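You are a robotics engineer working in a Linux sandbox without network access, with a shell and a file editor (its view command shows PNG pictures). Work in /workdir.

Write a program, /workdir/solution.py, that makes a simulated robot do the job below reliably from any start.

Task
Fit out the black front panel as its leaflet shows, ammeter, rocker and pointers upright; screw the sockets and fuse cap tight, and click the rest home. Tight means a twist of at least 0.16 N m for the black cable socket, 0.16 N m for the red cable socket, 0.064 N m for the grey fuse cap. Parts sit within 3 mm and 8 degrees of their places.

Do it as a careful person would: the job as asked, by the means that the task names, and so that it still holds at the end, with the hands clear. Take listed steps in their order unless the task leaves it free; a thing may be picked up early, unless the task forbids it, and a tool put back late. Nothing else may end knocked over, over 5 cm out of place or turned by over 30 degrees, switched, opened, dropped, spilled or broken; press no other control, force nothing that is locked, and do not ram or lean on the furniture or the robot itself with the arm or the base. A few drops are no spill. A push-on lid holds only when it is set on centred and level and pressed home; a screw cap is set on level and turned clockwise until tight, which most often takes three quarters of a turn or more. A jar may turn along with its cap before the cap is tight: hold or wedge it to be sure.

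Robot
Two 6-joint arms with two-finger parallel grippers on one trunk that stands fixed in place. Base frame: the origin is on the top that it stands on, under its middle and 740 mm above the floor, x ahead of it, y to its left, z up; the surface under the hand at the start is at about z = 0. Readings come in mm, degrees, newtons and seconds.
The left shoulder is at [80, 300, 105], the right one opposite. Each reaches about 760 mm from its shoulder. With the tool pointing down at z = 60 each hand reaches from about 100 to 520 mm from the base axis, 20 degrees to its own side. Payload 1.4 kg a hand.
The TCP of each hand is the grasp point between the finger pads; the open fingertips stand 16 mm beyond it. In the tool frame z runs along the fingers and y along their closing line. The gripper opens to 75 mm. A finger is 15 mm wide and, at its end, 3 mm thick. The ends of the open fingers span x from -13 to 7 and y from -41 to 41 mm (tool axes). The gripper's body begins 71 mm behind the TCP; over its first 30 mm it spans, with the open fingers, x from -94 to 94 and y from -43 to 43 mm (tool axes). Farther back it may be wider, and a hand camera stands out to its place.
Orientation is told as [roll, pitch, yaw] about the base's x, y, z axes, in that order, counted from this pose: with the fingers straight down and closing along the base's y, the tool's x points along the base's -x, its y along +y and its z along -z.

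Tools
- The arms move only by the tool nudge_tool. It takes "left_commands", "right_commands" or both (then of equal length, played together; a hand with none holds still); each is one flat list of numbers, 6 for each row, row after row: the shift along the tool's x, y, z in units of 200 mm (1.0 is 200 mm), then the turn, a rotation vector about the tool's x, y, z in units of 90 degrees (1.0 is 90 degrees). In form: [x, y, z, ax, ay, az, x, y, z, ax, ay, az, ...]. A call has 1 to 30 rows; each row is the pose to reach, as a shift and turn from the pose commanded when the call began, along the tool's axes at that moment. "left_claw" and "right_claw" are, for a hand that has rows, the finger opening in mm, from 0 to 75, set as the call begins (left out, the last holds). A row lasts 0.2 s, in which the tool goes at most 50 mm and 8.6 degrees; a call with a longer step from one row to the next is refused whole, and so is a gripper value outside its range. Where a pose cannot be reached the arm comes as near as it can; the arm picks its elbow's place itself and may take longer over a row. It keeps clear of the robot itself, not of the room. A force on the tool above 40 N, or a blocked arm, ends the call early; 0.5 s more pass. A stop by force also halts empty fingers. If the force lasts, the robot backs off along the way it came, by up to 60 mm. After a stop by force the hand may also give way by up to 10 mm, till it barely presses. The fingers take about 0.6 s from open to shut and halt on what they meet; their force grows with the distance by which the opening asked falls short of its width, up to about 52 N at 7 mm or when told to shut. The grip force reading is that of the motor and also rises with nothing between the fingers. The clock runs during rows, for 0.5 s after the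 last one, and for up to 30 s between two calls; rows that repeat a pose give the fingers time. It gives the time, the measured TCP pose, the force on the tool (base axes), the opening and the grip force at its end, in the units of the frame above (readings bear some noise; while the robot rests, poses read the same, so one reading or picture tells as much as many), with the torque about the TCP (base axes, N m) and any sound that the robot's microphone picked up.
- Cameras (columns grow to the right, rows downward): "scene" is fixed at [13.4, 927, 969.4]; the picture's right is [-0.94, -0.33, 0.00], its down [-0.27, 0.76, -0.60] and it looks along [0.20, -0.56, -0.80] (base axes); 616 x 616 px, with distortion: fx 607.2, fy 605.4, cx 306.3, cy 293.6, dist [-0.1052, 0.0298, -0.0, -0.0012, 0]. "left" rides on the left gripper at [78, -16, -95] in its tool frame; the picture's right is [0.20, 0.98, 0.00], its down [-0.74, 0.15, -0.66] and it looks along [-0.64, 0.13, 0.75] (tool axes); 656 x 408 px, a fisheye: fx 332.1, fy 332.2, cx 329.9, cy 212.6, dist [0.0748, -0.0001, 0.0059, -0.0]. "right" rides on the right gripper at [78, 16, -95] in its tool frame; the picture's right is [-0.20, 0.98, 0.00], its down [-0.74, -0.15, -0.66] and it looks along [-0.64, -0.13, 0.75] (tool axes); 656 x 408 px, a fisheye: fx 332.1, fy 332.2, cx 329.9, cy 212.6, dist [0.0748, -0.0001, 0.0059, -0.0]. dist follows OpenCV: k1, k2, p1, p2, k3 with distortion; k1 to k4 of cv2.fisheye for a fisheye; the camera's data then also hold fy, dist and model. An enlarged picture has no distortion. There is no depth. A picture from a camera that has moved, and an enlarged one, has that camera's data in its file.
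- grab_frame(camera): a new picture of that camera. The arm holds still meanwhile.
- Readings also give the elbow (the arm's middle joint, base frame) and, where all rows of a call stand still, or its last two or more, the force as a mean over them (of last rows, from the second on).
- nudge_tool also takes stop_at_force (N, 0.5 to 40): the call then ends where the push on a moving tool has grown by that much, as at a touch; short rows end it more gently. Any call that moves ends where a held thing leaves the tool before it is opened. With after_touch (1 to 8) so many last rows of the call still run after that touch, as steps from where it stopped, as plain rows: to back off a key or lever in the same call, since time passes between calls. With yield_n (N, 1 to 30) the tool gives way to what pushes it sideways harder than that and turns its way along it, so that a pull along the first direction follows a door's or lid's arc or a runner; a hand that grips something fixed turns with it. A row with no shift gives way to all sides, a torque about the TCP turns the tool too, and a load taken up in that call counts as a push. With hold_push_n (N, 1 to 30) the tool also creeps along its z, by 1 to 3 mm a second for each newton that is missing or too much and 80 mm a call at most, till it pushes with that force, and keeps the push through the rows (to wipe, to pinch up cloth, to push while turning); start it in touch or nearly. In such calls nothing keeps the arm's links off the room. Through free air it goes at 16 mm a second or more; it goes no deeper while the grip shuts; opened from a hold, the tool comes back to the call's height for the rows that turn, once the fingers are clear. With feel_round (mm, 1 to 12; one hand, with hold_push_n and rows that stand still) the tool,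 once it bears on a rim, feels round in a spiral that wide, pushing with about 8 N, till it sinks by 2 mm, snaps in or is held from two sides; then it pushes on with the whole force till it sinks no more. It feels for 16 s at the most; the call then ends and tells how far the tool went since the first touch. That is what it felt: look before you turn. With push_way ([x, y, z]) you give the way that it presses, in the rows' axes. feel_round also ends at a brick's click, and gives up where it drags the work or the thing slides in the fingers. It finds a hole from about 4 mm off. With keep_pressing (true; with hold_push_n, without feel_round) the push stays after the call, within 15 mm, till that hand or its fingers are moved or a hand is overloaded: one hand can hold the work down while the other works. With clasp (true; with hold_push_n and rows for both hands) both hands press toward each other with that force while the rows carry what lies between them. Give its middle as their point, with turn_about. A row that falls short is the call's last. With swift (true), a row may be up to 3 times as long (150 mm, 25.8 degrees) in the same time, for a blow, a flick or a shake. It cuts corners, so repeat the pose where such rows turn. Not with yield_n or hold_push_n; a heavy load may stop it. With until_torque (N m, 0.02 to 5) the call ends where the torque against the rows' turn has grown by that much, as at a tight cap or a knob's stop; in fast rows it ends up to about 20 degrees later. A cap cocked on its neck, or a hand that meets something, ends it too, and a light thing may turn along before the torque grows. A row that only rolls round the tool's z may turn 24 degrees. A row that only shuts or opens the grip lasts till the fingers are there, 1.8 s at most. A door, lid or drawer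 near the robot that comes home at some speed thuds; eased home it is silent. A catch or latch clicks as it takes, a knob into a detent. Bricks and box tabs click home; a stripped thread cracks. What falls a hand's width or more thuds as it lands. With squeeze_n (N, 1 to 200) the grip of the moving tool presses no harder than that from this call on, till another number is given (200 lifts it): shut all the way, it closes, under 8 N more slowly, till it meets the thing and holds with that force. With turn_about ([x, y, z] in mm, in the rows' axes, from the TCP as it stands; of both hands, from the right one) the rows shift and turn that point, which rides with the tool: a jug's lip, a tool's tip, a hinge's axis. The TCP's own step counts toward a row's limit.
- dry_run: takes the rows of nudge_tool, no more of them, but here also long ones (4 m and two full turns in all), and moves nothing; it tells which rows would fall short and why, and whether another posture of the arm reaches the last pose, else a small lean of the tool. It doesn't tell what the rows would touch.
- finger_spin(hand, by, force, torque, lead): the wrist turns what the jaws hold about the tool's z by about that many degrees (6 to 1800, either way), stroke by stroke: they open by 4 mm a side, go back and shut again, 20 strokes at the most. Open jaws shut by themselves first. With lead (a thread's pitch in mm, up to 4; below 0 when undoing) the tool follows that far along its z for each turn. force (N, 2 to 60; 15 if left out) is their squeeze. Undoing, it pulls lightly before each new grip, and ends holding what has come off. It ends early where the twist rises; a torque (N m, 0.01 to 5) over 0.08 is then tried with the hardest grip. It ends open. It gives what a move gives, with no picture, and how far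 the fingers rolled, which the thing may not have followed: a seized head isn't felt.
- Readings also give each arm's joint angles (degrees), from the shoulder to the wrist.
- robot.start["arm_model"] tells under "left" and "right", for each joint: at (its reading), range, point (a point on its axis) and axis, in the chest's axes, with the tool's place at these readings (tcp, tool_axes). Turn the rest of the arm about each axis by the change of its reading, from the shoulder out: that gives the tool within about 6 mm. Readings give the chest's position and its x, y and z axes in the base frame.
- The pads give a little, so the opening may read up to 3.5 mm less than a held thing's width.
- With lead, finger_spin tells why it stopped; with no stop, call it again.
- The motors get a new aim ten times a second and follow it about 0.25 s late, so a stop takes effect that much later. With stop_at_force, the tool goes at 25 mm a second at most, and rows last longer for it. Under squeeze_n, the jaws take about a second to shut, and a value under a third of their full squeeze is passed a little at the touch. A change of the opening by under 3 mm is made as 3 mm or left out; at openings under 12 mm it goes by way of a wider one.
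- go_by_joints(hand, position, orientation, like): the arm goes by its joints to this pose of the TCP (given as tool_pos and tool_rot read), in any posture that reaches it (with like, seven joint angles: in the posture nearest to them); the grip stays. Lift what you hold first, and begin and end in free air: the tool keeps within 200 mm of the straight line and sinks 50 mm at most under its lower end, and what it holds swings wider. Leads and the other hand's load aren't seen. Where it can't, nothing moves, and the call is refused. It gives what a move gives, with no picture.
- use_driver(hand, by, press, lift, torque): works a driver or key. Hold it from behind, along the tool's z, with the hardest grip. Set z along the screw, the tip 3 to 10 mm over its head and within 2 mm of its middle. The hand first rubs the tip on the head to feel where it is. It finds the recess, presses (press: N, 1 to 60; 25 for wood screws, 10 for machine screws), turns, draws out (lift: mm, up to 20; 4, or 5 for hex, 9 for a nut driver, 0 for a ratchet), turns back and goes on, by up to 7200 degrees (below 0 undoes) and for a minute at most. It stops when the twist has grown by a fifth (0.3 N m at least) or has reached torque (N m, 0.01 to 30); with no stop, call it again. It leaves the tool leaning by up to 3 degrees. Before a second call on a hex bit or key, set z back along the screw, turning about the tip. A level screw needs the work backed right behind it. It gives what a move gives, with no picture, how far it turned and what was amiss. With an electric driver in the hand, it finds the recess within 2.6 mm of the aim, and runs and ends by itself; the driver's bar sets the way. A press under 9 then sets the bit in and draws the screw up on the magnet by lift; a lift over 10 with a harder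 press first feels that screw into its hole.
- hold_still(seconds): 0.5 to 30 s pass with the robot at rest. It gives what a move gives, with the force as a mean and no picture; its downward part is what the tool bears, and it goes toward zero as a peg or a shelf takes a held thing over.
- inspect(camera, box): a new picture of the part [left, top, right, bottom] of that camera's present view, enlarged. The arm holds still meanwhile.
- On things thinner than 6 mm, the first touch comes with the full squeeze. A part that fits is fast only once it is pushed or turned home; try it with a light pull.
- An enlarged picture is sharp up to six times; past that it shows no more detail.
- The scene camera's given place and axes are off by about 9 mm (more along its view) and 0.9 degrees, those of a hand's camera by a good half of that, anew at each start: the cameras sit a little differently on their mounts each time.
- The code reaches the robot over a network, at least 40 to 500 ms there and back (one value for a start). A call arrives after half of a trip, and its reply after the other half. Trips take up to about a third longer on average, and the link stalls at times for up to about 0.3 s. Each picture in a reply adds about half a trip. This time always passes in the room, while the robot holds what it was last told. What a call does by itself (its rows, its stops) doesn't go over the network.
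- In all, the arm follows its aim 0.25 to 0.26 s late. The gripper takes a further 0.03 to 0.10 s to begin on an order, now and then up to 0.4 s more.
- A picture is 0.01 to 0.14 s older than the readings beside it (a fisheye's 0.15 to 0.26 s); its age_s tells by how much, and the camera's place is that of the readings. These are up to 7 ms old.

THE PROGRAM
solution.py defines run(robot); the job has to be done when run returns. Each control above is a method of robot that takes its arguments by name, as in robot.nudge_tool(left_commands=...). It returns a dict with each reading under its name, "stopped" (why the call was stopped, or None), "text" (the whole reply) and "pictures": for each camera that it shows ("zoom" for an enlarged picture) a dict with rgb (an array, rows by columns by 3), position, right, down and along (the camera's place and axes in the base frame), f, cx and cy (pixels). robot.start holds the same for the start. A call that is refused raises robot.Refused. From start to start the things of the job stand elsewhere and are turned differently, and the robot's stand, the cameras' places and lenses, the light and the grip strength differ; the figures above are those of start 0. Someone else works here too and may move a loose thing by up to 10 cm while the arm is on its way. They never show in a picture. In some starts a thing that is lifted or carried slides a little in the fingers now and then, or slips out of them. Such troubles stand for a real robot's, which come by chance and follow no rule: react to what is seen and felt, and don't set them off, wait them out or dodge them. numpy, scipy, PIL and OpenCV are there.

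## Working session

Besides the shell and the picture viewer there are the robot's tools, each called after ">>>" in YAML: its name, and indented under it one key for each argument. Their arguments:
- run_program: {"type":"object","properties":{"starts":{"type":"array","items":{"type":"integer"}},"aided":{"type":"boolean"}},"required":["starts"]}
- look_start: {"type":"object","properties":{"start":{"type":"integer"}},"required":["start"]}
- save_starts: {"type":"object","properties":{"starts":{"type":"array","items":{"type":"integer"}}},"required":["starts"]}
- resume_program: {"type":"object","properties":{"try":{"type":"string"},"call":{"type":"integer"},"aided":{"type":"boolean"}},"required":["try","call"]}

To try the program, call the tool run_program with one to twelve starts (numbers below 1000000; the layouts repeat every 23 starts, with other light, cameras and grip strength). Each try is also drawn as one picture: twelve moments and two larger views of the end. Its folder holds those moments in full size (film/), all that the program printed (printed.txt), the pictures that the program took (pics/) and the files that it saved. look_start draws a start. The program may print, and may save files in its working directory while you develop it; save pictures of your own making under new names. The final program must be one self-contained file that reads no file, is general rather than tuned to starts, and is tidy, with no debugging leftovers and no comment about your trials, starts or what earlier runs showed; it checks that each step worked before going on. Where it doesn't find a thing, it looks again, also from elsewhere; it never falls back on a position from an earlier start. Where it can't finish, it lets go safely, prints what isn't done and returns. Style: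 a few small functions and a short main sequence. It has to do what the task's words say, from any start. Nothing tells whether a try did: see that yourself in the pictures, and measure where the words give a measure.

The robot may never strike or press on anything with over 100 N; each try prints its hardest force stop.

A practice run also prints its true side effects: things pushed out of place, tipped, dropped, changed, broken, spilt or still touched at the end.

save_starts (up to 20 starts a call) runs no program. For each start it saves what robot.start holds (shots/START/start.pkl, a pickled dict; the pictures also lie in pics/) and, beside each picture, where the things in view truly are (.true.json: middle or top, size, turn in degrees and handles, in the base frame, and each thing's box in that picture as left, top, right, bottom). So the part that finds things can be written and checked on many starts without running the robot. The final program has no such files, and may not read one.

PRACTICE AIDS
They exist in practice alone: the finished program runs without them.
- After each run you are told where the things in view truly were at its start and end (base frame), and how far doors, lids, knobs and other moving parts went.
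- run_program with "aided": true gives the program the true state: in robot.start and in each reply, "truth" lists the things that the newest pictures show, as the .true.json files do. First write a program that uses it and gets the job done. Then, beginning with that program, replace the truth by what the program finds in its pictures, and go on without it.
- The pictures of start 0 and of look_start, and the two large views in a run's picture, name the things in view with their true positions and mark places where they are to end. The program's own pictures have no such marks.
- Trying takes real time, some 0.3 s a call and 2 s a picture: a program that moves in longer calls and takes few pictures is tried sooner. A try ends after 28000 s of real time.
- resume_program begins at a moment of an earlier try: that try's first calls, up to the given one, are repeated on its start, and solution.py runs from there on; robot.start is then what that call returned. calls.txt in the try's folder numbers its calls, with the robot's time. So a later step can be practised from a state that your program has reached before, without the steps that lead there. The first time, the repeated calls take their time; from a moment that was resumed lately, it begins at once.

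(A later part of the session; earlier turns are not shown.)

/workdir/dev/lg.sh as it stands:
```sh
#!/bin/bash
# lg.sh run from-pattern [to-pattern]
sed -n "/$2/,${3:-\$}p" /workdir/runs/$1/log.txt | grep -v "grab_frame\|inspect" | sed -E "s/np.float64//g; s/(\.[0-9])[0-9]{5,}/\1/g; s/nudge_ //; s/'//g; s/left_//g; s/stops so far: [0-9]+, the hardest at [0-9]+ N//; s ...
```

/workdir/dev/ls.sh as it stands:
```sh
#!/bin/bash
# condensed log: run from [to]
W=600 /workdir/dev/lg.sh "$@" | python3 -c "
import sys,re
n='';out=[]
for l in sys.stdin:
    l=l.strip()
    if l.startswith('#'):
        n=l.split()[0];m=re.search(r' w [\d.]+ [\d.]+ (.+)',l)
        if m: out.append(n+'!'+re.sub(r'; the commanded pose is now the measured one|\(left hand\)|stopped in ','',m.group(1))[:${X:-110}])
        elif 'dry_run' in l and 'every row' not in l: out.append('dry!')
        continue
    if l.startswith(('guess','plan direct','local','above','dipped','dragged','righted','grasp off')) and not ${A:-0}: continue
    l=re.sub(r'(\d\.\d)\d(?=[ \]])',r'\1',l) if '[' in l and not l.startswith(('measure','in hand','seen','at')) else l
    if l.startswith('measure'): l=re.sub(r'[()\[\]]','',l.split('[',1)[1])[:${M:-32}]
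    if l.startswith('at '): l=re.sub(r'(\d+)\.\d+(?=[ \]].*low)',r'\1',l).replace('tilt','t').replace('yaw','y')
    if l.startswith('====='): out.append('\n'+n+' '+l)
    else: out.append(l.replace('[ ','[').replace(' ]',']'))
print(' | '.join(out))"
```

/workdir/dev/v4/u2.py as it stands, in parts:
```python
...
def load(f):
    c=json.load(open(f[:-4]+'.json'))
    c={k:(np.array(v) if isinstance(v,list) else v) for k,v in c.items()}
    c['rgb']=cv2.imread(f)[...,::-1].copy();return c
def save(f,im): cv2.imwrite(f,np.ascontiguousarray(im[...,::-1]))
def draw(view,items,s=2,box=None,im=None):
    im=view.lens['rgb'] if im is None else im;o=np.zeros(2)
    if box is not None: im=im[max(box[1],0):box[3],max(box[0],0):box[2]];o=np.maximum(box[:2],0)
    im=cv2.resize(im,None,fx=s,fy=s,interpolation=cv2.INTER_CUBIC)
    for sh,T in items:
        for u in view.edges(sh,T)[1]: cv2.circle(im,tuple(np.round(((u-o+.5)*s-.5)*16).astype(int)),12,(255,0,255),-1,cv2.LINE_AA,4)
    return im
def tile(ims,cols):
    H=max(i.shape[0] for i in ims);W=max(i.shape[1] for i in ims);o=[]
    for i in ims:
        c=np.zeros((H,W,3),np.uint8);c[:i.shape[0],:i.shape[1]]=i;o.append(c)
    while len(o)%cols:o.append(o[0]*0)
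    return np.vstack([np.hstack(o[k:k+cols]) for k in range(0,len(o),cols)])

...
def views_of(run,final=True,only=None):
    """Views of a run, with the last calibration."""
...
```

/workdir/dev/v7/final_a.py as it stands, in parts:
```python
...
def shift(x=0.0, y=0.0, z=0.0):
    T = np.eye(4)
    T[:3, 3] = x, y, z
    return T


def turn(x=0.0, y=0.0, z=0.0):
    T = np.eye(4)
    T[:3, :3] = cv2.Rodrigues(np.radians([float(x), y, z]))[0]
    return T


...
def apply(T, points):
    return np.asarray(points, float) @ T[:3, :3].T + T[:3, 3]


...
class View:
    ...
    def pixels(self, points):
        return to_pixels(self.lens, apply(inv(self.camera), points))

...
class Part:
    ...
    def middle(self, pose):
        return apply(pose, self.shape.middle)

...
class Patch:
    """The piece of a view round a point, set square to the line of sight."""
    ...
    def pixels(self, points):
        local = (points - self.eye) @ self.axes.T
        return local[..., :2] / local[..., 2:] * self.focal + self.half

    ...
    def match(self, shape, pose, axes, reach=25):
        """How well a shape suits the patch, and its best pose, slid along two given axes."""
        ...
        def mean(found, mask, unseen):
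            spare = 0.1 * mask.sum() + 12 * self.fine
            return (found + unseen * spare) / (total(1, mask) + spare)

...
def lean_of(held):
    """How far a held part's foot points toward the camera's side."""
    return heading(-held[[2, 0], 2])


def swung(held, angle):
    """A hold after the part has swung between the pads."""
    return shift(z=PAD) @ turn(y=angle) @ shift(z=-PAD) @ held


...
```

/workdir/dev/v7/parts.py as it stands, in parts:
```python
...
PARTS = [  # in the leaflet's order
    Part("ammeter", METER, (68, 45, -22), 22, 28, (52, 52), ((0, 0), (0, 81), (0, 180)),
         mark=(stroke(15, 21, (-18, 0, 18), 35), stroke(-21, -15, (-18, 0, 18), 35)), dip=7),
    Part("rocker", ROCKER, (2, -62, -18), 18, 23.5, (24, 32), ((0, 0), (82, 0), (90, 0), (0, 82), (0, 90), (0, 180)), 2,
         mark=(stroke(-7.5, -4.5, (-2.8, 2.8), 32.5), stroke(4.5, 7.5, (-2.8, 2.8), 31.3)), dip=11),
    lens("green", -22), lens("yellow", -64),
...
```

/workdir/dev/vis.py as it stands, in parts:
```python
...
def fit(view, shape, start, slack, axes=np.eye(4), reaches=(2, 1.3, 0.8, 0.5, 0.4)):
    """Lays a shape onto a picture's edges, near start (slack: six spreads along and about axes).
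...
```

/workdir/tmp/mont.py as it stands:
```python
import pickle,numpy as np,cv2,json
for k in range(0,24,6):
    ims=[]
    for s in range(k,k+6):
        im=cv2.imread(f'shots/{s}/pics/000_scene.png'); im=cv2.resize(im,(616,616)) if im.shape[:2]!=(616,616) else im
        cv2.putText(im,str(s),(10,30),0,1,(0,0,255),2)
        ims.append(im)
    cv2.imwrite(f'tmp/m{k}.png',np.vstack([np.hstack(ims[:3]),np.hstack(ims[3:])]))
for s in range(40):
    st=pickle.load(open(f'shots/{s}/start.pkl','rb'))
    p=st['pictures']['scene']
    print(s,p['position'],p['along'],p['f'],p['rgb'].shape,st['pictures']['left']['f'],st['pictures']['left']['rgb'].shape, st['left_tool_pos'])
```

View /workdir/tmp/o.png

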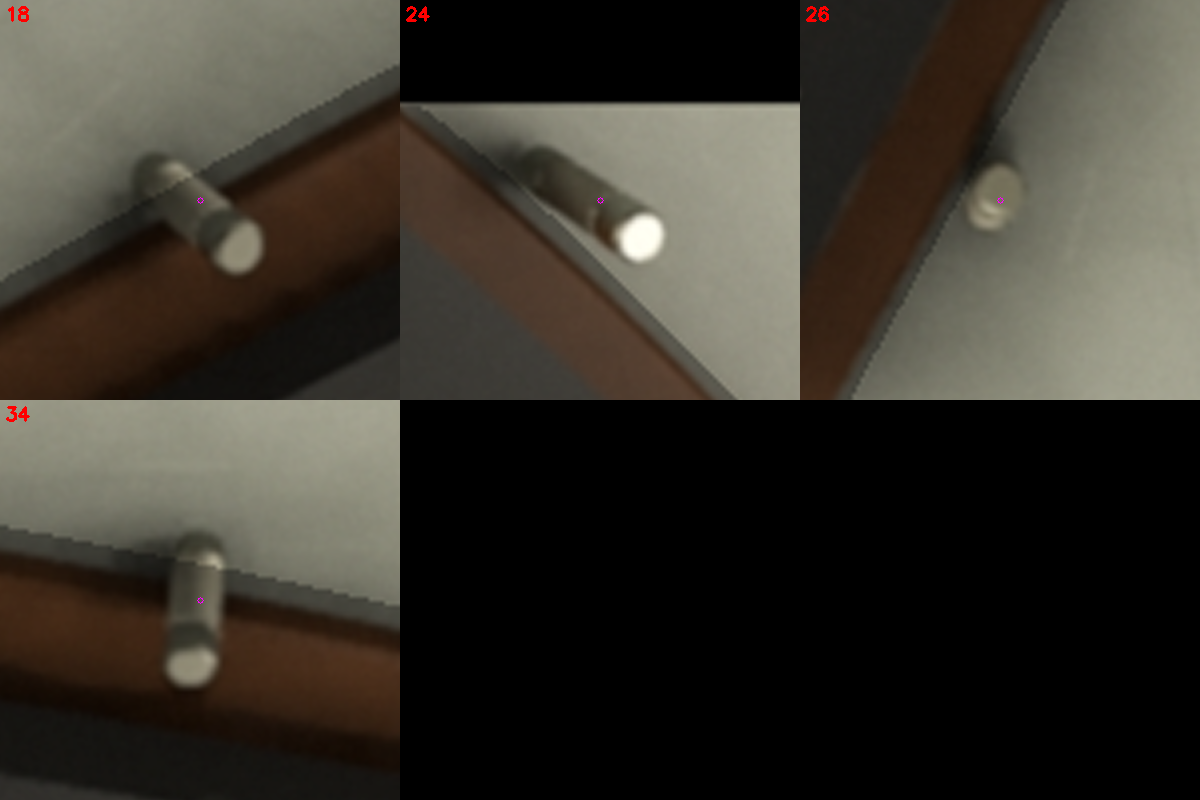

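```bash
cd /workdir; cat > tmp/q8.py <<'E'
import glob,re,collections
import numpy as np
G=collections.defaultdict(list);M=collections.defaultdict(list);C=collections.defaultdict(list);F=collections.defaultdict(list)
for f in sorted(glob.glob('runs/02[6-9]_*/log.txt')+glob.glob('runs/03*_*/log.txt')):
    run=f.split('/')[1]
    L=[re.sub(r'^\[ *\d+\] ','',l) for l in open(f)];L=[l for l in L if not l.startswith('#')]
    if any(l.startswith('DROPPED') for l in L): continue
    part=None;m=None
    for i,l in enumerate(L):
        if l.startswith('====='): part=l[6:].strip();m=None;first=True
        elif l.startswith('guess') and part is None:
            x=re.match(r'guess (\D+) ([\d.]+) ',l);G[x[1]].append((float(x[2]),run))
        elif l.startswith('measure'):
            x=re.findall(r"\('([a-z ]+)', ([\d.]+)\)",l);m=max([float(s) for n,s in x if n==part],default=0);sup=None
            if L[i+1].startswith('  at'): sup=float(L[i+1].split()[-1])
            else: F[part].append((m,run))
        elif l.startswith('confirm'): c=tuple(map(float,l.split()[-2:]))
        elif l.startswith('in hand') and m is not None and sup: M[part].append((m,sup,run));C[part].append((*c,run));m=None
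for p in M:
    print(p,'\n survey',[x[0] for x in sorted(G[p])[:8]],'med',np.median([x[0] for x in G[p]]),len(G[p]),'\n close',[x[0] for x in sorted(M[p])[:8]],'sup',sorted(x[1] for x in M[p])[:6],'\n confirm',sorted(x[0] for x in C[p])[:6],sorted(x[1] for x in C[p])[:6],'\n rejected',sorted(F[p])[::-1][:6])
E
python3 tmp/q8.py
```

```text
ammeter 
 survey [0.38, 0.4, 0.4, 0.42, 0.42, 0.42, 0.43, 0.43] med 0.47 42 
 close [0.28, 0.29, 0.3, 0.31, 0.31, 0.31, 0.32, 0.33] sup [0.43, 0.44, 0.44, 0.6, 0.62, 0.62] 
 confirm [0.52, 0.52, 0.52, 0.52, 0.53, 0.53] [0.57, 0.57, 0.59, 0.6, 0.62, 0.62] 
 rejected [(0.31, '031_start240'), (0.08, '031_start246'), (0, '031_start246')]
rocker 
 survey [0.36, 0.38, 0.41, 0.44, 0.45, 0.45, 0.47, 0.47] med 0.52 42 
 close [0.3, 0.34, 0.34, 0.35, 0.36, 0.37, 0.38, 0.39] sup [0.4, 0.43, 0.43, 0.44, 0.44, 0.44] 
 confirm [0.33, 0.34, 0.35, 0.35, 0.37, 0.38] [0.37, 0.43, 0.43, 0.44, 0.44, 0.44] 
 rejected [(0.21, '031_start231'), (0.17, '027_start15'), (0.14, '027_start15'), (0.11, '027_start15'), (0.11, '027_start15'), (0.04, '029_start18')]
yellow lens 
 survey [0.27, 0.32, 0.32, 0.32, 0.32, 0.33, 0.34, 0.34] med 0.41 42 
 close [0.24, 0.27, 0.28, 0.31, 0.32, 0.32, 0.33, 0.34] sup [0.53, 0.54, 0.54, 0.54, 0.55, 0.55] 
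 confirm [0.3, 0.32, 0.33, 0.35, 0.36, 0.37] [0.54, 0.57, 0.57, 0.57, 0.57, 0.58] 
 rejected [(0.16, '026_start4'), (0.15, '026_start4'), (0.1, '026_start4'), (0.07, '031_start235'), (0.03, '031_start235'), (0.0, '026_start4')]
black socket 
 survey [0.29, 0.3, 0.3, 0.42, 0.42, 0.43, 0.43, 0.43] med 0.54 42 
 close [0.42, 0.42, 0.43, 0.47, 0.47, 0.5, 0.5, 0.51] sup [0.31, 0.41, 0.43, 0.43, 0.43, 0.43] 
 confirm [0.4, 0.42, 0.44, 0.44, 0.45, 0.45] [0.35, 0.37, 0.39, 0.4, 0.41, 0.41] 
 rejected [(0.09, '031_start243'), (0.02, '026_start13'), (0.01, '031_start243')]
red socket 
 survey [0.29, 0.3, 0.31, 0.32, 0.35, 0.36, 0.39, 0.4] med 0.46499999999999997 42 
 close [0.33, 0.36, 0.38, 0.38, 0.4, 0.41, 0.41, 0.42] sup [0.39, 0.4, 0.41, 0.41, 0.42, 0.42] 
 confirm [0.33, 0.35, 0.36, 0.37, 0.38, 0.39] [0.37, 0.4, 0.41, 0.41, 0.41, 0.41] 
 rejected [(0.28, '027_start10'), (0.0, '027_start10'), (0, '027_start10')]
fuse 
 survey [0.16, 0.17, 0.17, 0.19, 0.2, 0.2, 0.22, 0.24] med 0.34 42 
 close [0.22, 0.25, 0.28, 0.28, 0.29, 0.3, 0.31, 0.32] sup [0.43, 0.47, 0.47, 0.48, 0.49, 0.49] 
 confirm [0.21, 0.28, 0.33, 0.33, 0.33, 0.34] [0.37, 0.41, 0.42, 0.45, 0.45, 0.47] 
 rejected [(0.28, '031_start240'), (0.27, '031_start240'), (0.2, '031_start240'), (0.19, '031_start240'), (0.19, '031_start240'), (0.19, '031_start240')]
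fuse cap 
 survey [0.24, 0.31, 0.31, 0.31, 0.31, 0.32, 0.32, 0.33] med 0.42 41 
 close [0.28, 0.3, 0.3, 0.3, 0.3, 0.31, 0.32, 0.33] sup [0.31, 0.31, 0.32, 0.33, 0.33, 0.34] 
 confirm [0.3, 0.31, 0.32, 0.36, 0.38, 0.39] [0.33, 0.34, 0.36, 0.36, 0.36, 0.37] 
 rejected [(0.03, '029_start18'), (0.02, '027_start9'), (0.01, '027_start9'), (0, '029_start18'), (0, '029_start18'), (0.0, '027_start9')]
red knob 
 survey [0.43, 0.46, 0.47, 0.47, 0.47, 0.47, 0.49, 0.49] med 0.585 42 
 close [0.48, 0.54, 0.55, 0.55, 0.55, 0.55, 0.55, 0.55] sup [0.33, 0.41, 0.41, 0.41, 0.42, 0.42] 
 confirm [0.43, 0.51, 0.52, 0.52, 0.53, 0.53] [0.35, 0.36, 0.39, 0.42, 0.43, 0.43] 
 rejected []
blue knob 
 survey [0.44, 0.46, 0.47, 0.5, 0.52, 0.53, 0.54, 0.55] med 0.58 41 
 close [0.55, 0.57, 0.57, 0.58, 0.59, 0.59, 0.59, 0.6] sup [0.46, 0.49, 0.49, 0.5, 0.51, 0.51] 
 confirm [0.37, 0.42, 0.47, 0.48, 0.52, 0.52] [0.49, 0.49, 0.5, 0.52, 0.52, 0.52] 
 rejected []
green lens 
 survey [0.18, 0.21, 0.22, 0.23, 0.28, 0.29, 0.3, 0.31] med 0.44 42 
 close [0.26, 0.29, 0.29, 0.3, 0.3, 0.3, 0.31, 0.31] sup [0.42, 0.44, 0.44, 0.46, 0.48, 0.49] 
 confirm [0.16, 0.28, 0.29, 0.3, 0.33, 0.35] [0.24, 0.47, 0.49, 0.5, 0.5, 0.52] 
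 rejected [(0.3, '026_start0'), (0.3, '026_start0'), (0.3, '026_start0'), (0.16, '031_start231'), (0.13, '031_start231'), (0.07, '031_start231')]
```

```bash
cd /workdir; M=50 dev/ls.sh 031_start231 "===== green lens" "/===== yellow/" | cut -c1-2800; echo; A=1 M=20 dev/ls.sh 031_start243 "===== yellow lens" "/===== black/" | cut -c1-4500
```

```text
 ===== green lens | green lens 0.36 green lens 0.21 yellow lens 0.19 | at [-146 -29 -42] low -0.32 t -0.08 y -55.43 0.61 | dry! | dry! | dry! | dry! | dry! | dry! | dry! | dry! | dry! | dry! | dry! | dry! | dry! | dry! | dry! | dry! | dry! | dry! | dry! | dry! | dry! | dry! | dry! | plan 41.8 28.8 lean 90.0 tilt -4.3 pad [-3.9 0. 23.2] open 25.7 direct | shows 0.9 | confirm [-1.4 0.7 -0.2] [0.8 0.7 0.0] 0.3 0.65 | in hand [-0.08 2.3 -0.43 -0.23 -0. -0.05] 0.77 lean 90.05 pad [-3.59 -2.31 23.43] | #245!row 10 : the held thing left the tool | MISHAP stopped in row 10 (left hand): the held thing left the tool; the commanded pose is now the measured one | green lens 0.07 green lens 0.04 | leaflet [159. 102. -50. 0. 0. -0.] | leaflet [159. 102. -50. 0. 0. -0.] | green lens 0.16 green lens 0.15 | leaflet [159. 102. -50. 0. 0. -0.] | green lens 0.13 green lens 0.11 | green lens 0.25 green lens 0.25 fuse cap 0.17 | at [32 -123 -42] low 0.06 t -0.09 y 88.62 0.39 | plan 8.9 7.3 lean 90.0 tilt -5.3 pad [0. 0. 23.5] open 29.7 direct | shows 0.85 | confirm [1.2 -7.1 -0.0] [5.1 -0.1 0.4] 0.1 0.22 | MISHAP it is not where it was | green lens 0.28 green lens 0.24 black socket 0.11 | at [33 -122 -42] low -0.01 t -0.09 y 76.93 0.41 | plan 11.4 5.9 lean 95.0 tilt -0.4 pad [-0. -0. 23.5] open 29.7 direct | shows 0.7 | confirm [-1.2 -6.6 0.0] [-2.5 0.0 -0.2] 0.1 0.32 | MISHAP it is not where it was | green lens 0.29 green lens 0.24 fuse 0.12 |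 at [34 -123. -42] low -0.03 t -0.09 y 76.99 0.4 | plan 11.9 6.3 lean 95.0 tilt -0.4 pad [-0. -0. 23.5] open 29.7 direct | shows 0.71 | confirm [-1.9 -6.9 0.0] [-2.1 -0.1 -0.2] 0.1 0.31 | MISHAP it is not where it was | green lens 0.28 green lens 0.23 yellow lens 0.14 | at [33 -123 -42] low -0.07 t -0.1 y 77.02 0.42 | plan 12.3 6.8 lean 95.0 tilt -0.5 pad [-0. 0. 23.5] open 29.7 direct | shows 0.72 | confirm [-1.4 -7.4 0.0] [-1.5 0.0 -0.1] 0.1 0.3 | MISHAP it is not where it was | green lens 0.29 green lens 0.23 yellow lens 0.14 | at [32 -122 -42] low 0.01 t -0.1 y 79.78 0.42 | plan 9.5 7.9 lean 90.0 tilt -5.4 pad [0. -0. 23.5] open 29.7 direct | shows 0.79 | confirm [-0.0 -7.9 -0.1] [0.7 0.2 0.0] 0.1 0.24 | in hand [-9.04 1.87 -1.21 0.83 17.42 -0.05] 0.48 lean 107.42 pad [-1.19 -1.53 23.6] | down off [-0.9 -0.8 -1.8 0.1 -0.0 0.0] at [295.6 121.7 7.8] -0.09 | green lens 0.39 fuse cap 0.25 yellow lens 0.17 | at [34 -282 -42] low 0.04 t -0.09 y 81.85 0.64 | plan 7.9 2.3 lean 95.0 tilt -0.1 pad [0. -0. 23.5] open 29.7 direct | shows 1.0 | confirm [0.0 -0.4 0.0] [0.0 0.1 0.0] 0.5 0.65 | in hand [-3.05 1.11 -0.86 -0.25 -1.09 -0.01] 0.74 lean 93.91 pad [3.69 -1.21 23.51] | half [16.1 0.2 44.8] 0.4 12.4 | folded [3.9 1.8 45.4] 4.35 | in hand [4.88 -0.03 4.18 0.3 -1.36 -35.98] 0.67 lean -1.37 pad [0.13 -1.43 19.35] | in hand [-0.26 -0.2 0.2
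#411 ===== yellow lens


 ===== yellow lens | yellow lens 0.43 fus | at [-156 69 -42] low -0.48 t -0.1 y -123.72 0.76 | plan 24.4 9.8 lean 110.0 tilt 14.5 pad [0. 0. 23.5] open 23.7 detour | shows 1.0 | confirm [0.3 -0.5 0.0] [0.1 -0.1 0.0] 0.3 0.72 | grasp off [0.7 1.4 -0.2 -0.3 0.2 -0.0] | in hand [-0.02 3.19 -3.69 4.3 -0.26 0.09] 0.74 lean 109.74 pad [0.2 -1.2 26.57] | down off [0.3 0.4 -1.4 0.1 -0.1 -0.0] at [168.6 100.7 7.8] -0.09 | yellow lens 0.41 yel | at [-190 -302 -42] low -0.43 t -0.1 y 174.22 0.74 | plan 8.7 6.3 lean 90.0 tilt -5.4 pad [-0. -0. 23.5] open 29.7 direct | shows 1.0 | confirm [-0.2 2.7 0.0] [-0.4 0.1 -0.0] 0.5 0.79 | grasp off [0.4 0.7 0.1 0.0 0.2 -0.3] | in hand [-0.85 0.6 -1.51 -2.1 -0.91 -0.15] 0.73 lean 89.09 pad [1.35 -1.5 24.51] | half [16.2 -0.6 48.3] -0.4 13.5 | folded [5.8 -0.5 52.9] 4.42 | in hand [6.83 0.46 1.1 -0.22 -17.97 -0.74] 0.39 lean -17.99 pad [2.03 -2.08 23.94] | in hand [0.12 -0.83 0.63 1.24 0.69 0.01] 0.38 lean -17.3 pad [1.63 -0.74 23.35] | local [0.3 -1.2 -0.3] [0.0 -0.4 -0.0] 0.8 | above 0 [2.2 0.8 11.3 0.2 -12.0 0.0] | dipped 0 [2.4 0.2 -1.9 0.2 -12.0 -0.0] | wiggled 0 [-6.1 -3.2 -5.4 -0.5 2.1 -0.0] | sunk 0 [-5.2 -2.9 -6.0 -0.5 1.3 -0.1] | eased 0 [-5.6 -2.7 -5.0 -0.5 1.5 -0.2] | MISHAP it did not go in | in hand [-0.06 -0.05 0.36 0.45 0.24 0.03] 0.38 lean -17.06 pad [1.59 -0.51 23.] | local [0.3 -0.9 -0.5] [-0.0 -0.4 -0.0] 0.82 | above 150 [-1.7 1.6 10.0 6.5 10.6 0.3] | dipped 150 [-2.5 0.8 -2.1 6.2 10.4 0.] | wiggled 150 [5.8 -2.7 -5.1 -1.2 -2.0 -0.9] | sunk 150 [5.2 -1.9 -5.1 -0.1 -1.0 -0.8] | eased 150 [2.1 -1.9 -3.8 -0.1 -0.8 -0.4] | MISHAP it did not go in | in hand [-1.15 2.32 1.08 5.12 0.65 17.18] 0.43 lean -15.67 pad [1.83 -1.53 22.15] | local [-0.3 0.4 0.3] [-0.0 -0.2 0.1] 0.77 | above 270 [-0.2 -2.0 8.3 -12.0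 -0.1 0.1] | dipped 270 [-0.2 -1.7 -1.8 -12.5 0.0 -0.0] | wiggled 270 [1.1 6.6 -3.8 1.9 -0.0 -0.9] | sunk 270 [1.0 5.8 -4.4 0.8 -0.1 -0.9] | eased 270 [-0.3 5.5 -3.0 0.6 0.0 -0.7] | MISHAP it did not go in | down off [-0.3 0.1 1.9 -0.1 0.0 -0.3] at [168.6 100.7 15.2] 1.0 | yellow lens 0.49 yel | at [-198 -305 -42] low -0.16 t -0.08 y 27.49 0.59 | plan 8.6 6.1 lean 85.0 tilt -9.6 pad [0. 0. 23.5] open 29.7 direct | shows 1.0 | confirm [-1.9 -0.1 0.3] [-0.8 0.1 -0.1] 0.5 0.75 | grasp off [-0.8 -0.9 -0.5 0.0 -0.1 0.1] | in hand [-0.35 1.9 0.19 1.28 -1.25 0.06] 0.76 lean 83.75 pad [0.39 -1.36 24.23] | half [15. 0.9 51.3] -0.5 8.6 | folded [6. 0.6 53.7] 5.71 | in hand [-0.3 0.04 -0.23 0.16 2.27 -0.07] 0.42 lean 2.27 pad [-0.28 -1.33 24.47] | in hand [0.4 0.81 5.99 1.19 -12.58 18.11] 0.52 lean -9.94 pad [2.74 -2.07 18.29] | local [0.3 -1.2 0.7] [-0.2 -0.3 -0.0] 0.79 | above 30 [1.0 1.5 9.1 6.0 -10.5 0.0] | dipped 30 [1.2 0.9 2.1 5.5 -9.8 0.0] | wiggled 30 [-0.2 1.6 0.8 -0.1 1.0 -0.5] | sunk 30 [0.7 1.6 0.1 0.0 0.5 -0.3] | eased 30 [0.1 1.8 0.9 0.3 0.7 -0.2] | MISHAP it did not go in | down off [-0.8 -1.6 -3.6 0.4 -0.0 -0.0] at [121.9 490.5 15.2] 1.0 | yellow lens 0.43 yel | at [-252 101 -42] low -0.52 t -0.1 y -18.79 0.66 | plan 9.1 6.6 lean 85.0 tilt -10.5 pad [0. -0. 23.5] open 29.7 direct | shows 1.0 | confirm [-1.4 -1.5 0.3] [-0.6 -0.2 -0.0] 0.5 0.75 | grasp off [-1.0 -0.3 -0.5 0.0 -0.6 -0.1] | in hand [-0.99 1.48 2.37 0.37 -0.06 0.06] 0.81 lean 84.94 pad [0.57 -1.34 22.22] | half [14.0 -0.3 65.2] -0.1 11.6 | folded [-4.1 0.3 60.9] 3.08 | in hand [8.84 0.77 -4.43 0.71 -14.63 0.2] 0.57 lean -14.63 pad [-1.27 -1.75 27.9] | in hand [-2.3 -0.34 4.84 -0.11 0.36 -0.] 0.6 lean -14.27 pad [0.89 -1.46 23.06] | local [0.1 -1.3 0.6] [-0.0 -0.2 -0.0] 0.71 | above 180 [-2.4 0.3 7.7 0.2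 12.1 -0.2] | dipped 180 [-1.9 -0.8 -2.4 -0.2 12.1 -0.2] | wiggled 180 [3.2 -0.1 -4.3 0.0 -0.5 -0.1] | sunk 180 [1.9 -0.0 -4.1 -0.3 0.1 -0.3] | eased 180 [1.5 0.0 -3.0 0.0 0.4 -0.0] | MISHAP it did not go in | in hand [-0.16 -0.19 -0.17 -0.37 0.61 -0.03] 0.6 lean -13.66 pad [0.8 -1.42 23.23] | local [0.1 -1.6 0.5] [-0.0 -0.2 -0.1] 0.75 | above 330 [1.0 -1.5 8.8 -6.0 -10.4 0.2] | dipped 330 [1.5 -0.5 -2.1 -6.1 -10.4 0.3] | wiggled 330 [0.1 0.8 -3.5 0.2 0.4 -0.3] | sunk 330 [1.0 0.5 -4.1 -0.0 0. -0.1] | eased 330 [0.3 0.4 -3.1 -0.2 0.2 0.0] | MISHAP it did not go in | in hand [0.21 0.32 -0.21 0.68 -0.39 0.09] 0.6 lean -14.05 pad [0.75 -1.46 23.45] | local [0.2 -1.2 -0.] [-0.0 -0.2 -0.1] 0.71 | above 120 [-1.1 1.6 8.7 10.6 5.9 -0.3] | dipped 120 [-0.9 1.3 -1.6 10.6 5.9 -0.2] | wiggled 120 [-0.2 -0.3 -3.5 -0.7 0.2 -0.0] | sunk 120 [-0.3 -0.0 -3.6 0.0 0.4 -0.3] | eased 120 [-1.4 0.1 -2.5 0.1 0.5 0.0] | MISHAP it di
#463 ===== black socket
```

```bash
cd /workdir; ls runs/031_start243/*yellowlens.png | tr '\n' ' '; cat dev/mont.py; python3 dev/mont.py tmp/o.png 6 0.8 $(ls runs/031_start243/*yellowlens.png | tail -n +6 | head -24)
```

```text
runs/031_start243/s229_yellowlens.png runs/031_start243/s233_yellowlens.png runs/031_start243/s240_yellowlens.png runs/031_start243/s251_yellowlens.png runs/031_start243/s255_yellowlens.png runs/031_start243/s261_yellowlens.png runs/031_start243/s271_yellowlens.png runs/031_start243/s274_yellowlens.png runs/031_start243/s286_yellowlens.png runs/031_start243/s299_yellowlens.png runs/031_start243/s320_yellowlens.png runs/031_start243/s324_yellowlens.png runs/031_start243/s331_yellowlens.png runs/031_start243/s342_yellowlens.png runs/031_start243/s344_yellowlens.png runs/031_start243/s365_yellowlens.png runs/031_start243/s369_yellowlens.png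 runs/031_start243/s377_yellowlens.png runs/031_start243/s387_yellowlens.png runs/031_start243/s389_yellowlens.png runs/031_start243/s401_yellowlens.png runs/031_start243/s413_yellowlens.png runs/031_start243/s433_yellowlens.png runs/031_start243/s437_yellowlens.png runs/031_start243/s443_yellowlens.png runs/031_start243/s445_yellowlens.png import sys,cv2,numpy as np
# mont.py out cols scale files...
out,cols,sc=sys.argv[1],int(sys.argv[2]),float(sys.argv[3]);fs=sys.argv[4:]
ims=[cv2.imread(f) for f in fs]
H=max(i.shape[0] for i in ims);W=max(i.shape[1] for i in ims)
o=[]
for f,i in zip(fs,ims):
    c=np.zeros((H,W,3),np.uint8);c[:i.shape[0],:i.shape[1]]=i
    c=cv2.resize(c,None,fx=sc,fy=sc,interpolation=cv2.INTER_AREA if sc<1 else cv2.INTER_CUBIC)
    cv2.putText(c,f.split('/')[-1][:-4][:28],(4,14),0,.5,(255,0,255),1,cv2.LINE_AA);o.append(c)
while len(o)%cols:o.append(o[0]*0)
cv2.imwrite(out,np.vstack([np.hstack(o[k:k+cols]) for k in range(0,len(o),cols)]))
```

View /workdir/tmp/o.png

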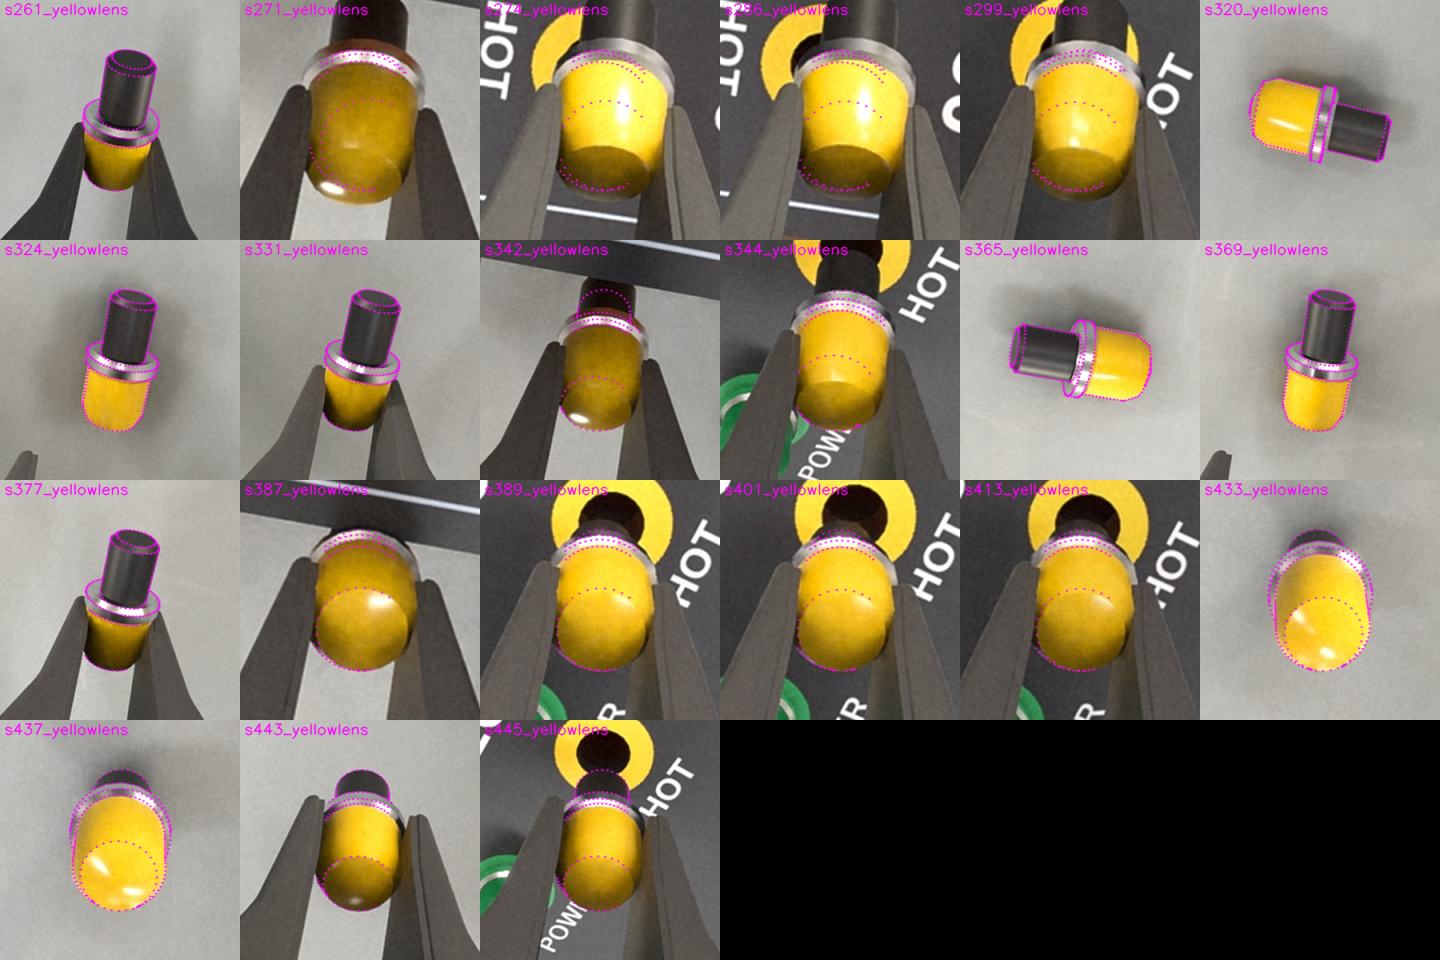

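```bash
cd /workdir; cat > tmp/q9.py <<'E'
import sys; A=sys.argv[1:]; sys.argv=['x']
exec(open('/workdir/dev/u2.py').read())
run=A[0];ns=eval(A[1])
recs=pickle.load(open(f'runs/{run}/recs.pkl','rb'))
ims=[]
for v in views_of(run,final=False,only=ns):
    r=[x for x in recs if x['n']==v.n][0];part=[p for p in PARTS if p.name==r['part']][0];tool=r['pose'];prior=r['prior']
    patch=Patch(v,part.middle(tool@prior),part.shape.radius+25);out=[]
    for swing in range(-28,50,8):
        base=swung(prior,swing-lean_of(prior))
        sc,seed=max((patch.match(part.shape,tool@shift(z=o)@base,tool[:3,:2].T,7) for o in (0,-4,4)),key=lambda p:p[0])
        T,sup=fit(v,part.shape,seed,(2,2,2,2,4,2),tool,(3,2,1.3,.8,.5,.4))
        out.append((swing,sc,lean_of(inv(tool)@T),sup,patch.match(part.shape,T,tool[:3,:2].T,1.5)[0],T))
    print(v.n,'old',round(lean_of(r['held'])),' | '.join(f'{a}: {b:.2f} >{c:.0f} {d:.2f} {e:.2f}' for a,b,c,d,e,_ in out))
    T=max(out,key=lambda o:o[3]+o[4])[5]
    u=v.pixels(apply(T,part.shape.corners));c=u.mean(0).astype(int);h=int(np.ptp(u,axis=0).max()*.7)
    ims.append(cv2.resize(draw(v,[(part.shape,T)],2,(c[0]-h,c[1]-h,c[0]+h,c[1]+h)),(330,330),interpolation=cv2.INTER_AREA))
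save('tmp/o.png',tile(ims,4))
E
python3 tmp/q9.py 031_start243 "[271,274,342,344,387,389,443,445]"
```

```text
271 old -18 -28: 0.32 >-31 0.37 0.31 | -20: 0.33 >-19 0.36 0.33 | -12: 0.25 >-10 0.41 0.23 | -4: 0.19 >-6 0.36 0.19 | 4: 0.22 >9 0.58 0.26 | 12: 0.29 >14 0.70 0.29 | 20: 0.31 >23 0.61 0.30 | 28: 0.27 >24 0.57 0.30 | 36: 0.24 >34 0.38 0.24 | 44: 0.21 >45 0.29 0.22
274 old -17 -28: 0.29 >-30 0.44 0.28 | -20: 0.32 >-21 0.44 0.32 | -12: 0.26 >-13 0.29 0.25 | -4: 0.20 >-2 0.26 0.20 | 4: 0.20 >9 0.50 0.21 | 12: 0.23 >15 0.60 0.24 | 20: 0.24 >16 0.62 0.25 | 28: 0.21 >27 0.36 0.21 | 36: 0.18 >36 0.31 0.17 | 44: 0.15 >43 0.27 0.15
342 old 2 -28: 0.31 >-27 0.30 0.31 | -20: 0.31 >-21 0.36 0.31 | -12: 0.25 >-10 0.44 0.23 | -4: 0.19 >-5 0.34 0.20 | 4: 0.24 >6 0.63 0.25 | 12: 0.27 >14 0.56 0.27 | 20: 0.26 >16 0.47 0.27 | 28: 0.24 >27 0.41 0.24 | 36: 0.25 >37 0.30 0.26 | 44: 0.27 >45 0.28 0.27
344 old -10 -28: 0.33 >-29 0.49 0.32 | -20: 0.34 >-19 0.37 0.35 | -12: 0.30 >-11 0.33 0.29 | -4: 0.26 >-5 0.37 0.26 | 4: 0.28 >8 0.56 0.28 | 12: 0.31 >15 0.58 0.31 | 20: 0.28 >21 0.56 0.28 | 28: 0.26 >34 0.33 0.26 | 36: 0.27 >38 0.39 0.27 | 44: 0.25 >42 0.34 0.25
387 old -15 -28: 0.40 >-25 0.51 0.39 | -20: 0.39 >-15 0.57 0.36 | -12: 0.35 >-12 0.57 0.34 | -4: 0.31 >-9 0.54 0.33 | 4: 0.30 >2 0.40 0.32 | 12: 0.25 >10 0.35 0.26 | 20: 0.22 >18 0.35 0.22 | 28: 0.16 >28 0.24 0.17 | 36: 0.15 >37 0.33 0.16 | 44: 0.15 >43 0.31 0.16
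389 old -14 -28: 0.32 >-27 0.52 0.33 | -20: 0.36 >-17 0.60 0.36 | -12: 0.31 >-9 0.47 0.26 | -4: 0.24 >-7 0.53 0.25 | 4: 0.21 >7 0.52 0.21 | 12: 0.20 >10 0.56 0.21 | 20: 0.15 >14 0.54 0.20 | 28: 0.16 >32 0.38 0.17 | 36: 0.15 >34 0.41 0.16 | 44: 0.10 >40 0.38 0.16
443 old 0 -28: 0.28 >-24 0.45 0.33 | -20: 0.35 >-14 0.50 0.35 | -12: 0.35 >-12 0.45 0.36 | -4: 0.52 >-1 0.73 0.53 | 4: 0.52 >2 0.50 0.53 | 12: 0.35 >11 0.46 0.37 | 20: 0.25 >17 0.36 0.29 | 28: 0.21 >29 0.33 0.22 | 36: 0.19 >35 0.28 0.20 | 44: 0.16 >41 0.30 0.17
445 old 0 -28: 0.32 >-27 0.54 0.33 | -20: 0.34 >-19 0.57 0.34 | -12: 0.29 >-13 0.36 0.28 | -4: 0.28 >1 0.47 0.26 | 4: 0.25 >3 0.53 0.26 | 12: 0.19 >11 0.46 0.20 | 20: 0.17 >19 0.36 0.17 | 28: 0.20 >33 0.39 0.20 | 36: 0.22 >38 0.33 0.21 | 44: 0.21 >45 0.37 0.20
```

View /workdir/tmp/o.png

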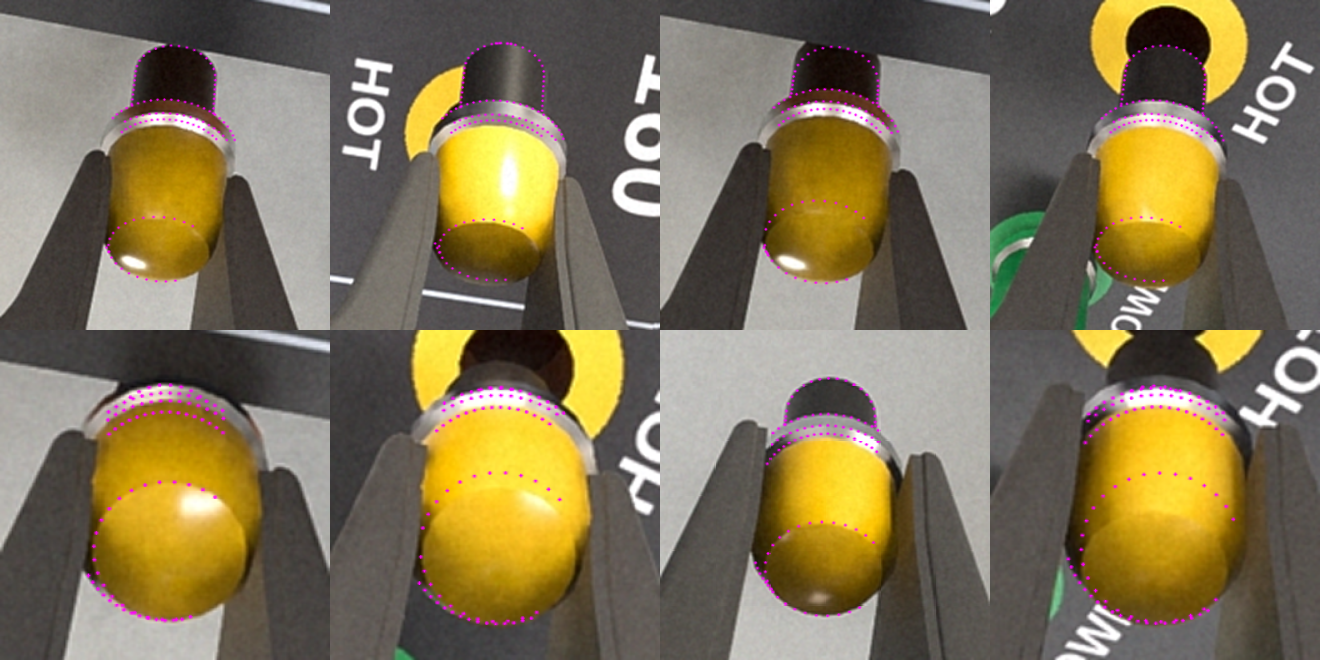

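```bash
cd /workdir; cat > tmp/q10.py <<'E'
import sys; A=sys.argv[1:]; sys.argv=['x']
exec(open('/workdir/dev/u2.py').read())
OUT=[]
for d in sorted(sum((glob.glob(f'runs/{a}') for a in A[1:]),[])):
  run=d.split('/')[1]
  recs=pickle.load(open(f'runs/{run}/recs.pkl','rb'))
  R=[r for r in recs if 'prior' in r]
  V={v.n:v for v in views_of(run,final=False,only=[r['n'] for r in R])}
  last=None
  for r in R:
    v=V[r['n']];part=[p for p in PARTS if p.name==r['part']][0];tool=r['pose'];prior=r['prior']
    fold=part.slim and abs(lean_of(prior))<0.01 and last is not None and lean_of(last['held'])>25
    last=r
    swings=(0,*range(-28,50,8)) if fold else (0,-14,14)
    patch=Patch(v,part.middle(tool@prior),part.shape.radius+25);starts=[tool@prior];t0=time.time()
    for swing in swings:
        holds=[shift(z=o)@turn(z=t)@swung(prior,swing) for o,t in product((0,-4,4),(0,-18,18,-36,36) if part.square else (0,))]
        seeds=sorted((patch.match(part.shape,tool@h,tool[:3,:2].T,7) for h in holds),key=lambda p:-p[0])
        starts+=[s for _,s in seeds[:2]]
    fits=[fit(v,part.shape,s,(2,2,2,2,4,2),tool,(3,2,1.3,.8,.5,.4)) for s in starts]
    OUT.append(dict(run=run,n=r['n'],part=part.name,fold=fold,prior=prior,old=r['held'],fits=[(inv(tool)@T,s) for T,s in fits],t=time.time()-t0,z=tool[2,3]))
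pickle.dump(OUT,open(A[0],'wb'))
E
(timeout 570 python3 tmp/q10.py tmp/q10a.pkl "031_*" "029_start0" "029_start1" "029_start6" "029_start7"  > tmp/q10a.txt 2>&1 &) ; timeout 570 python3 tmp/q10.py tmp/q10b.pkl "027_*" ; sleep 45; cat tmp/q10a.txt; ls -la tmp/q10*.pkl
```

```text
-rw-r--r-- 1 agent agent 567730 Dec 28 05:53 tmp/q10b.pkl
```

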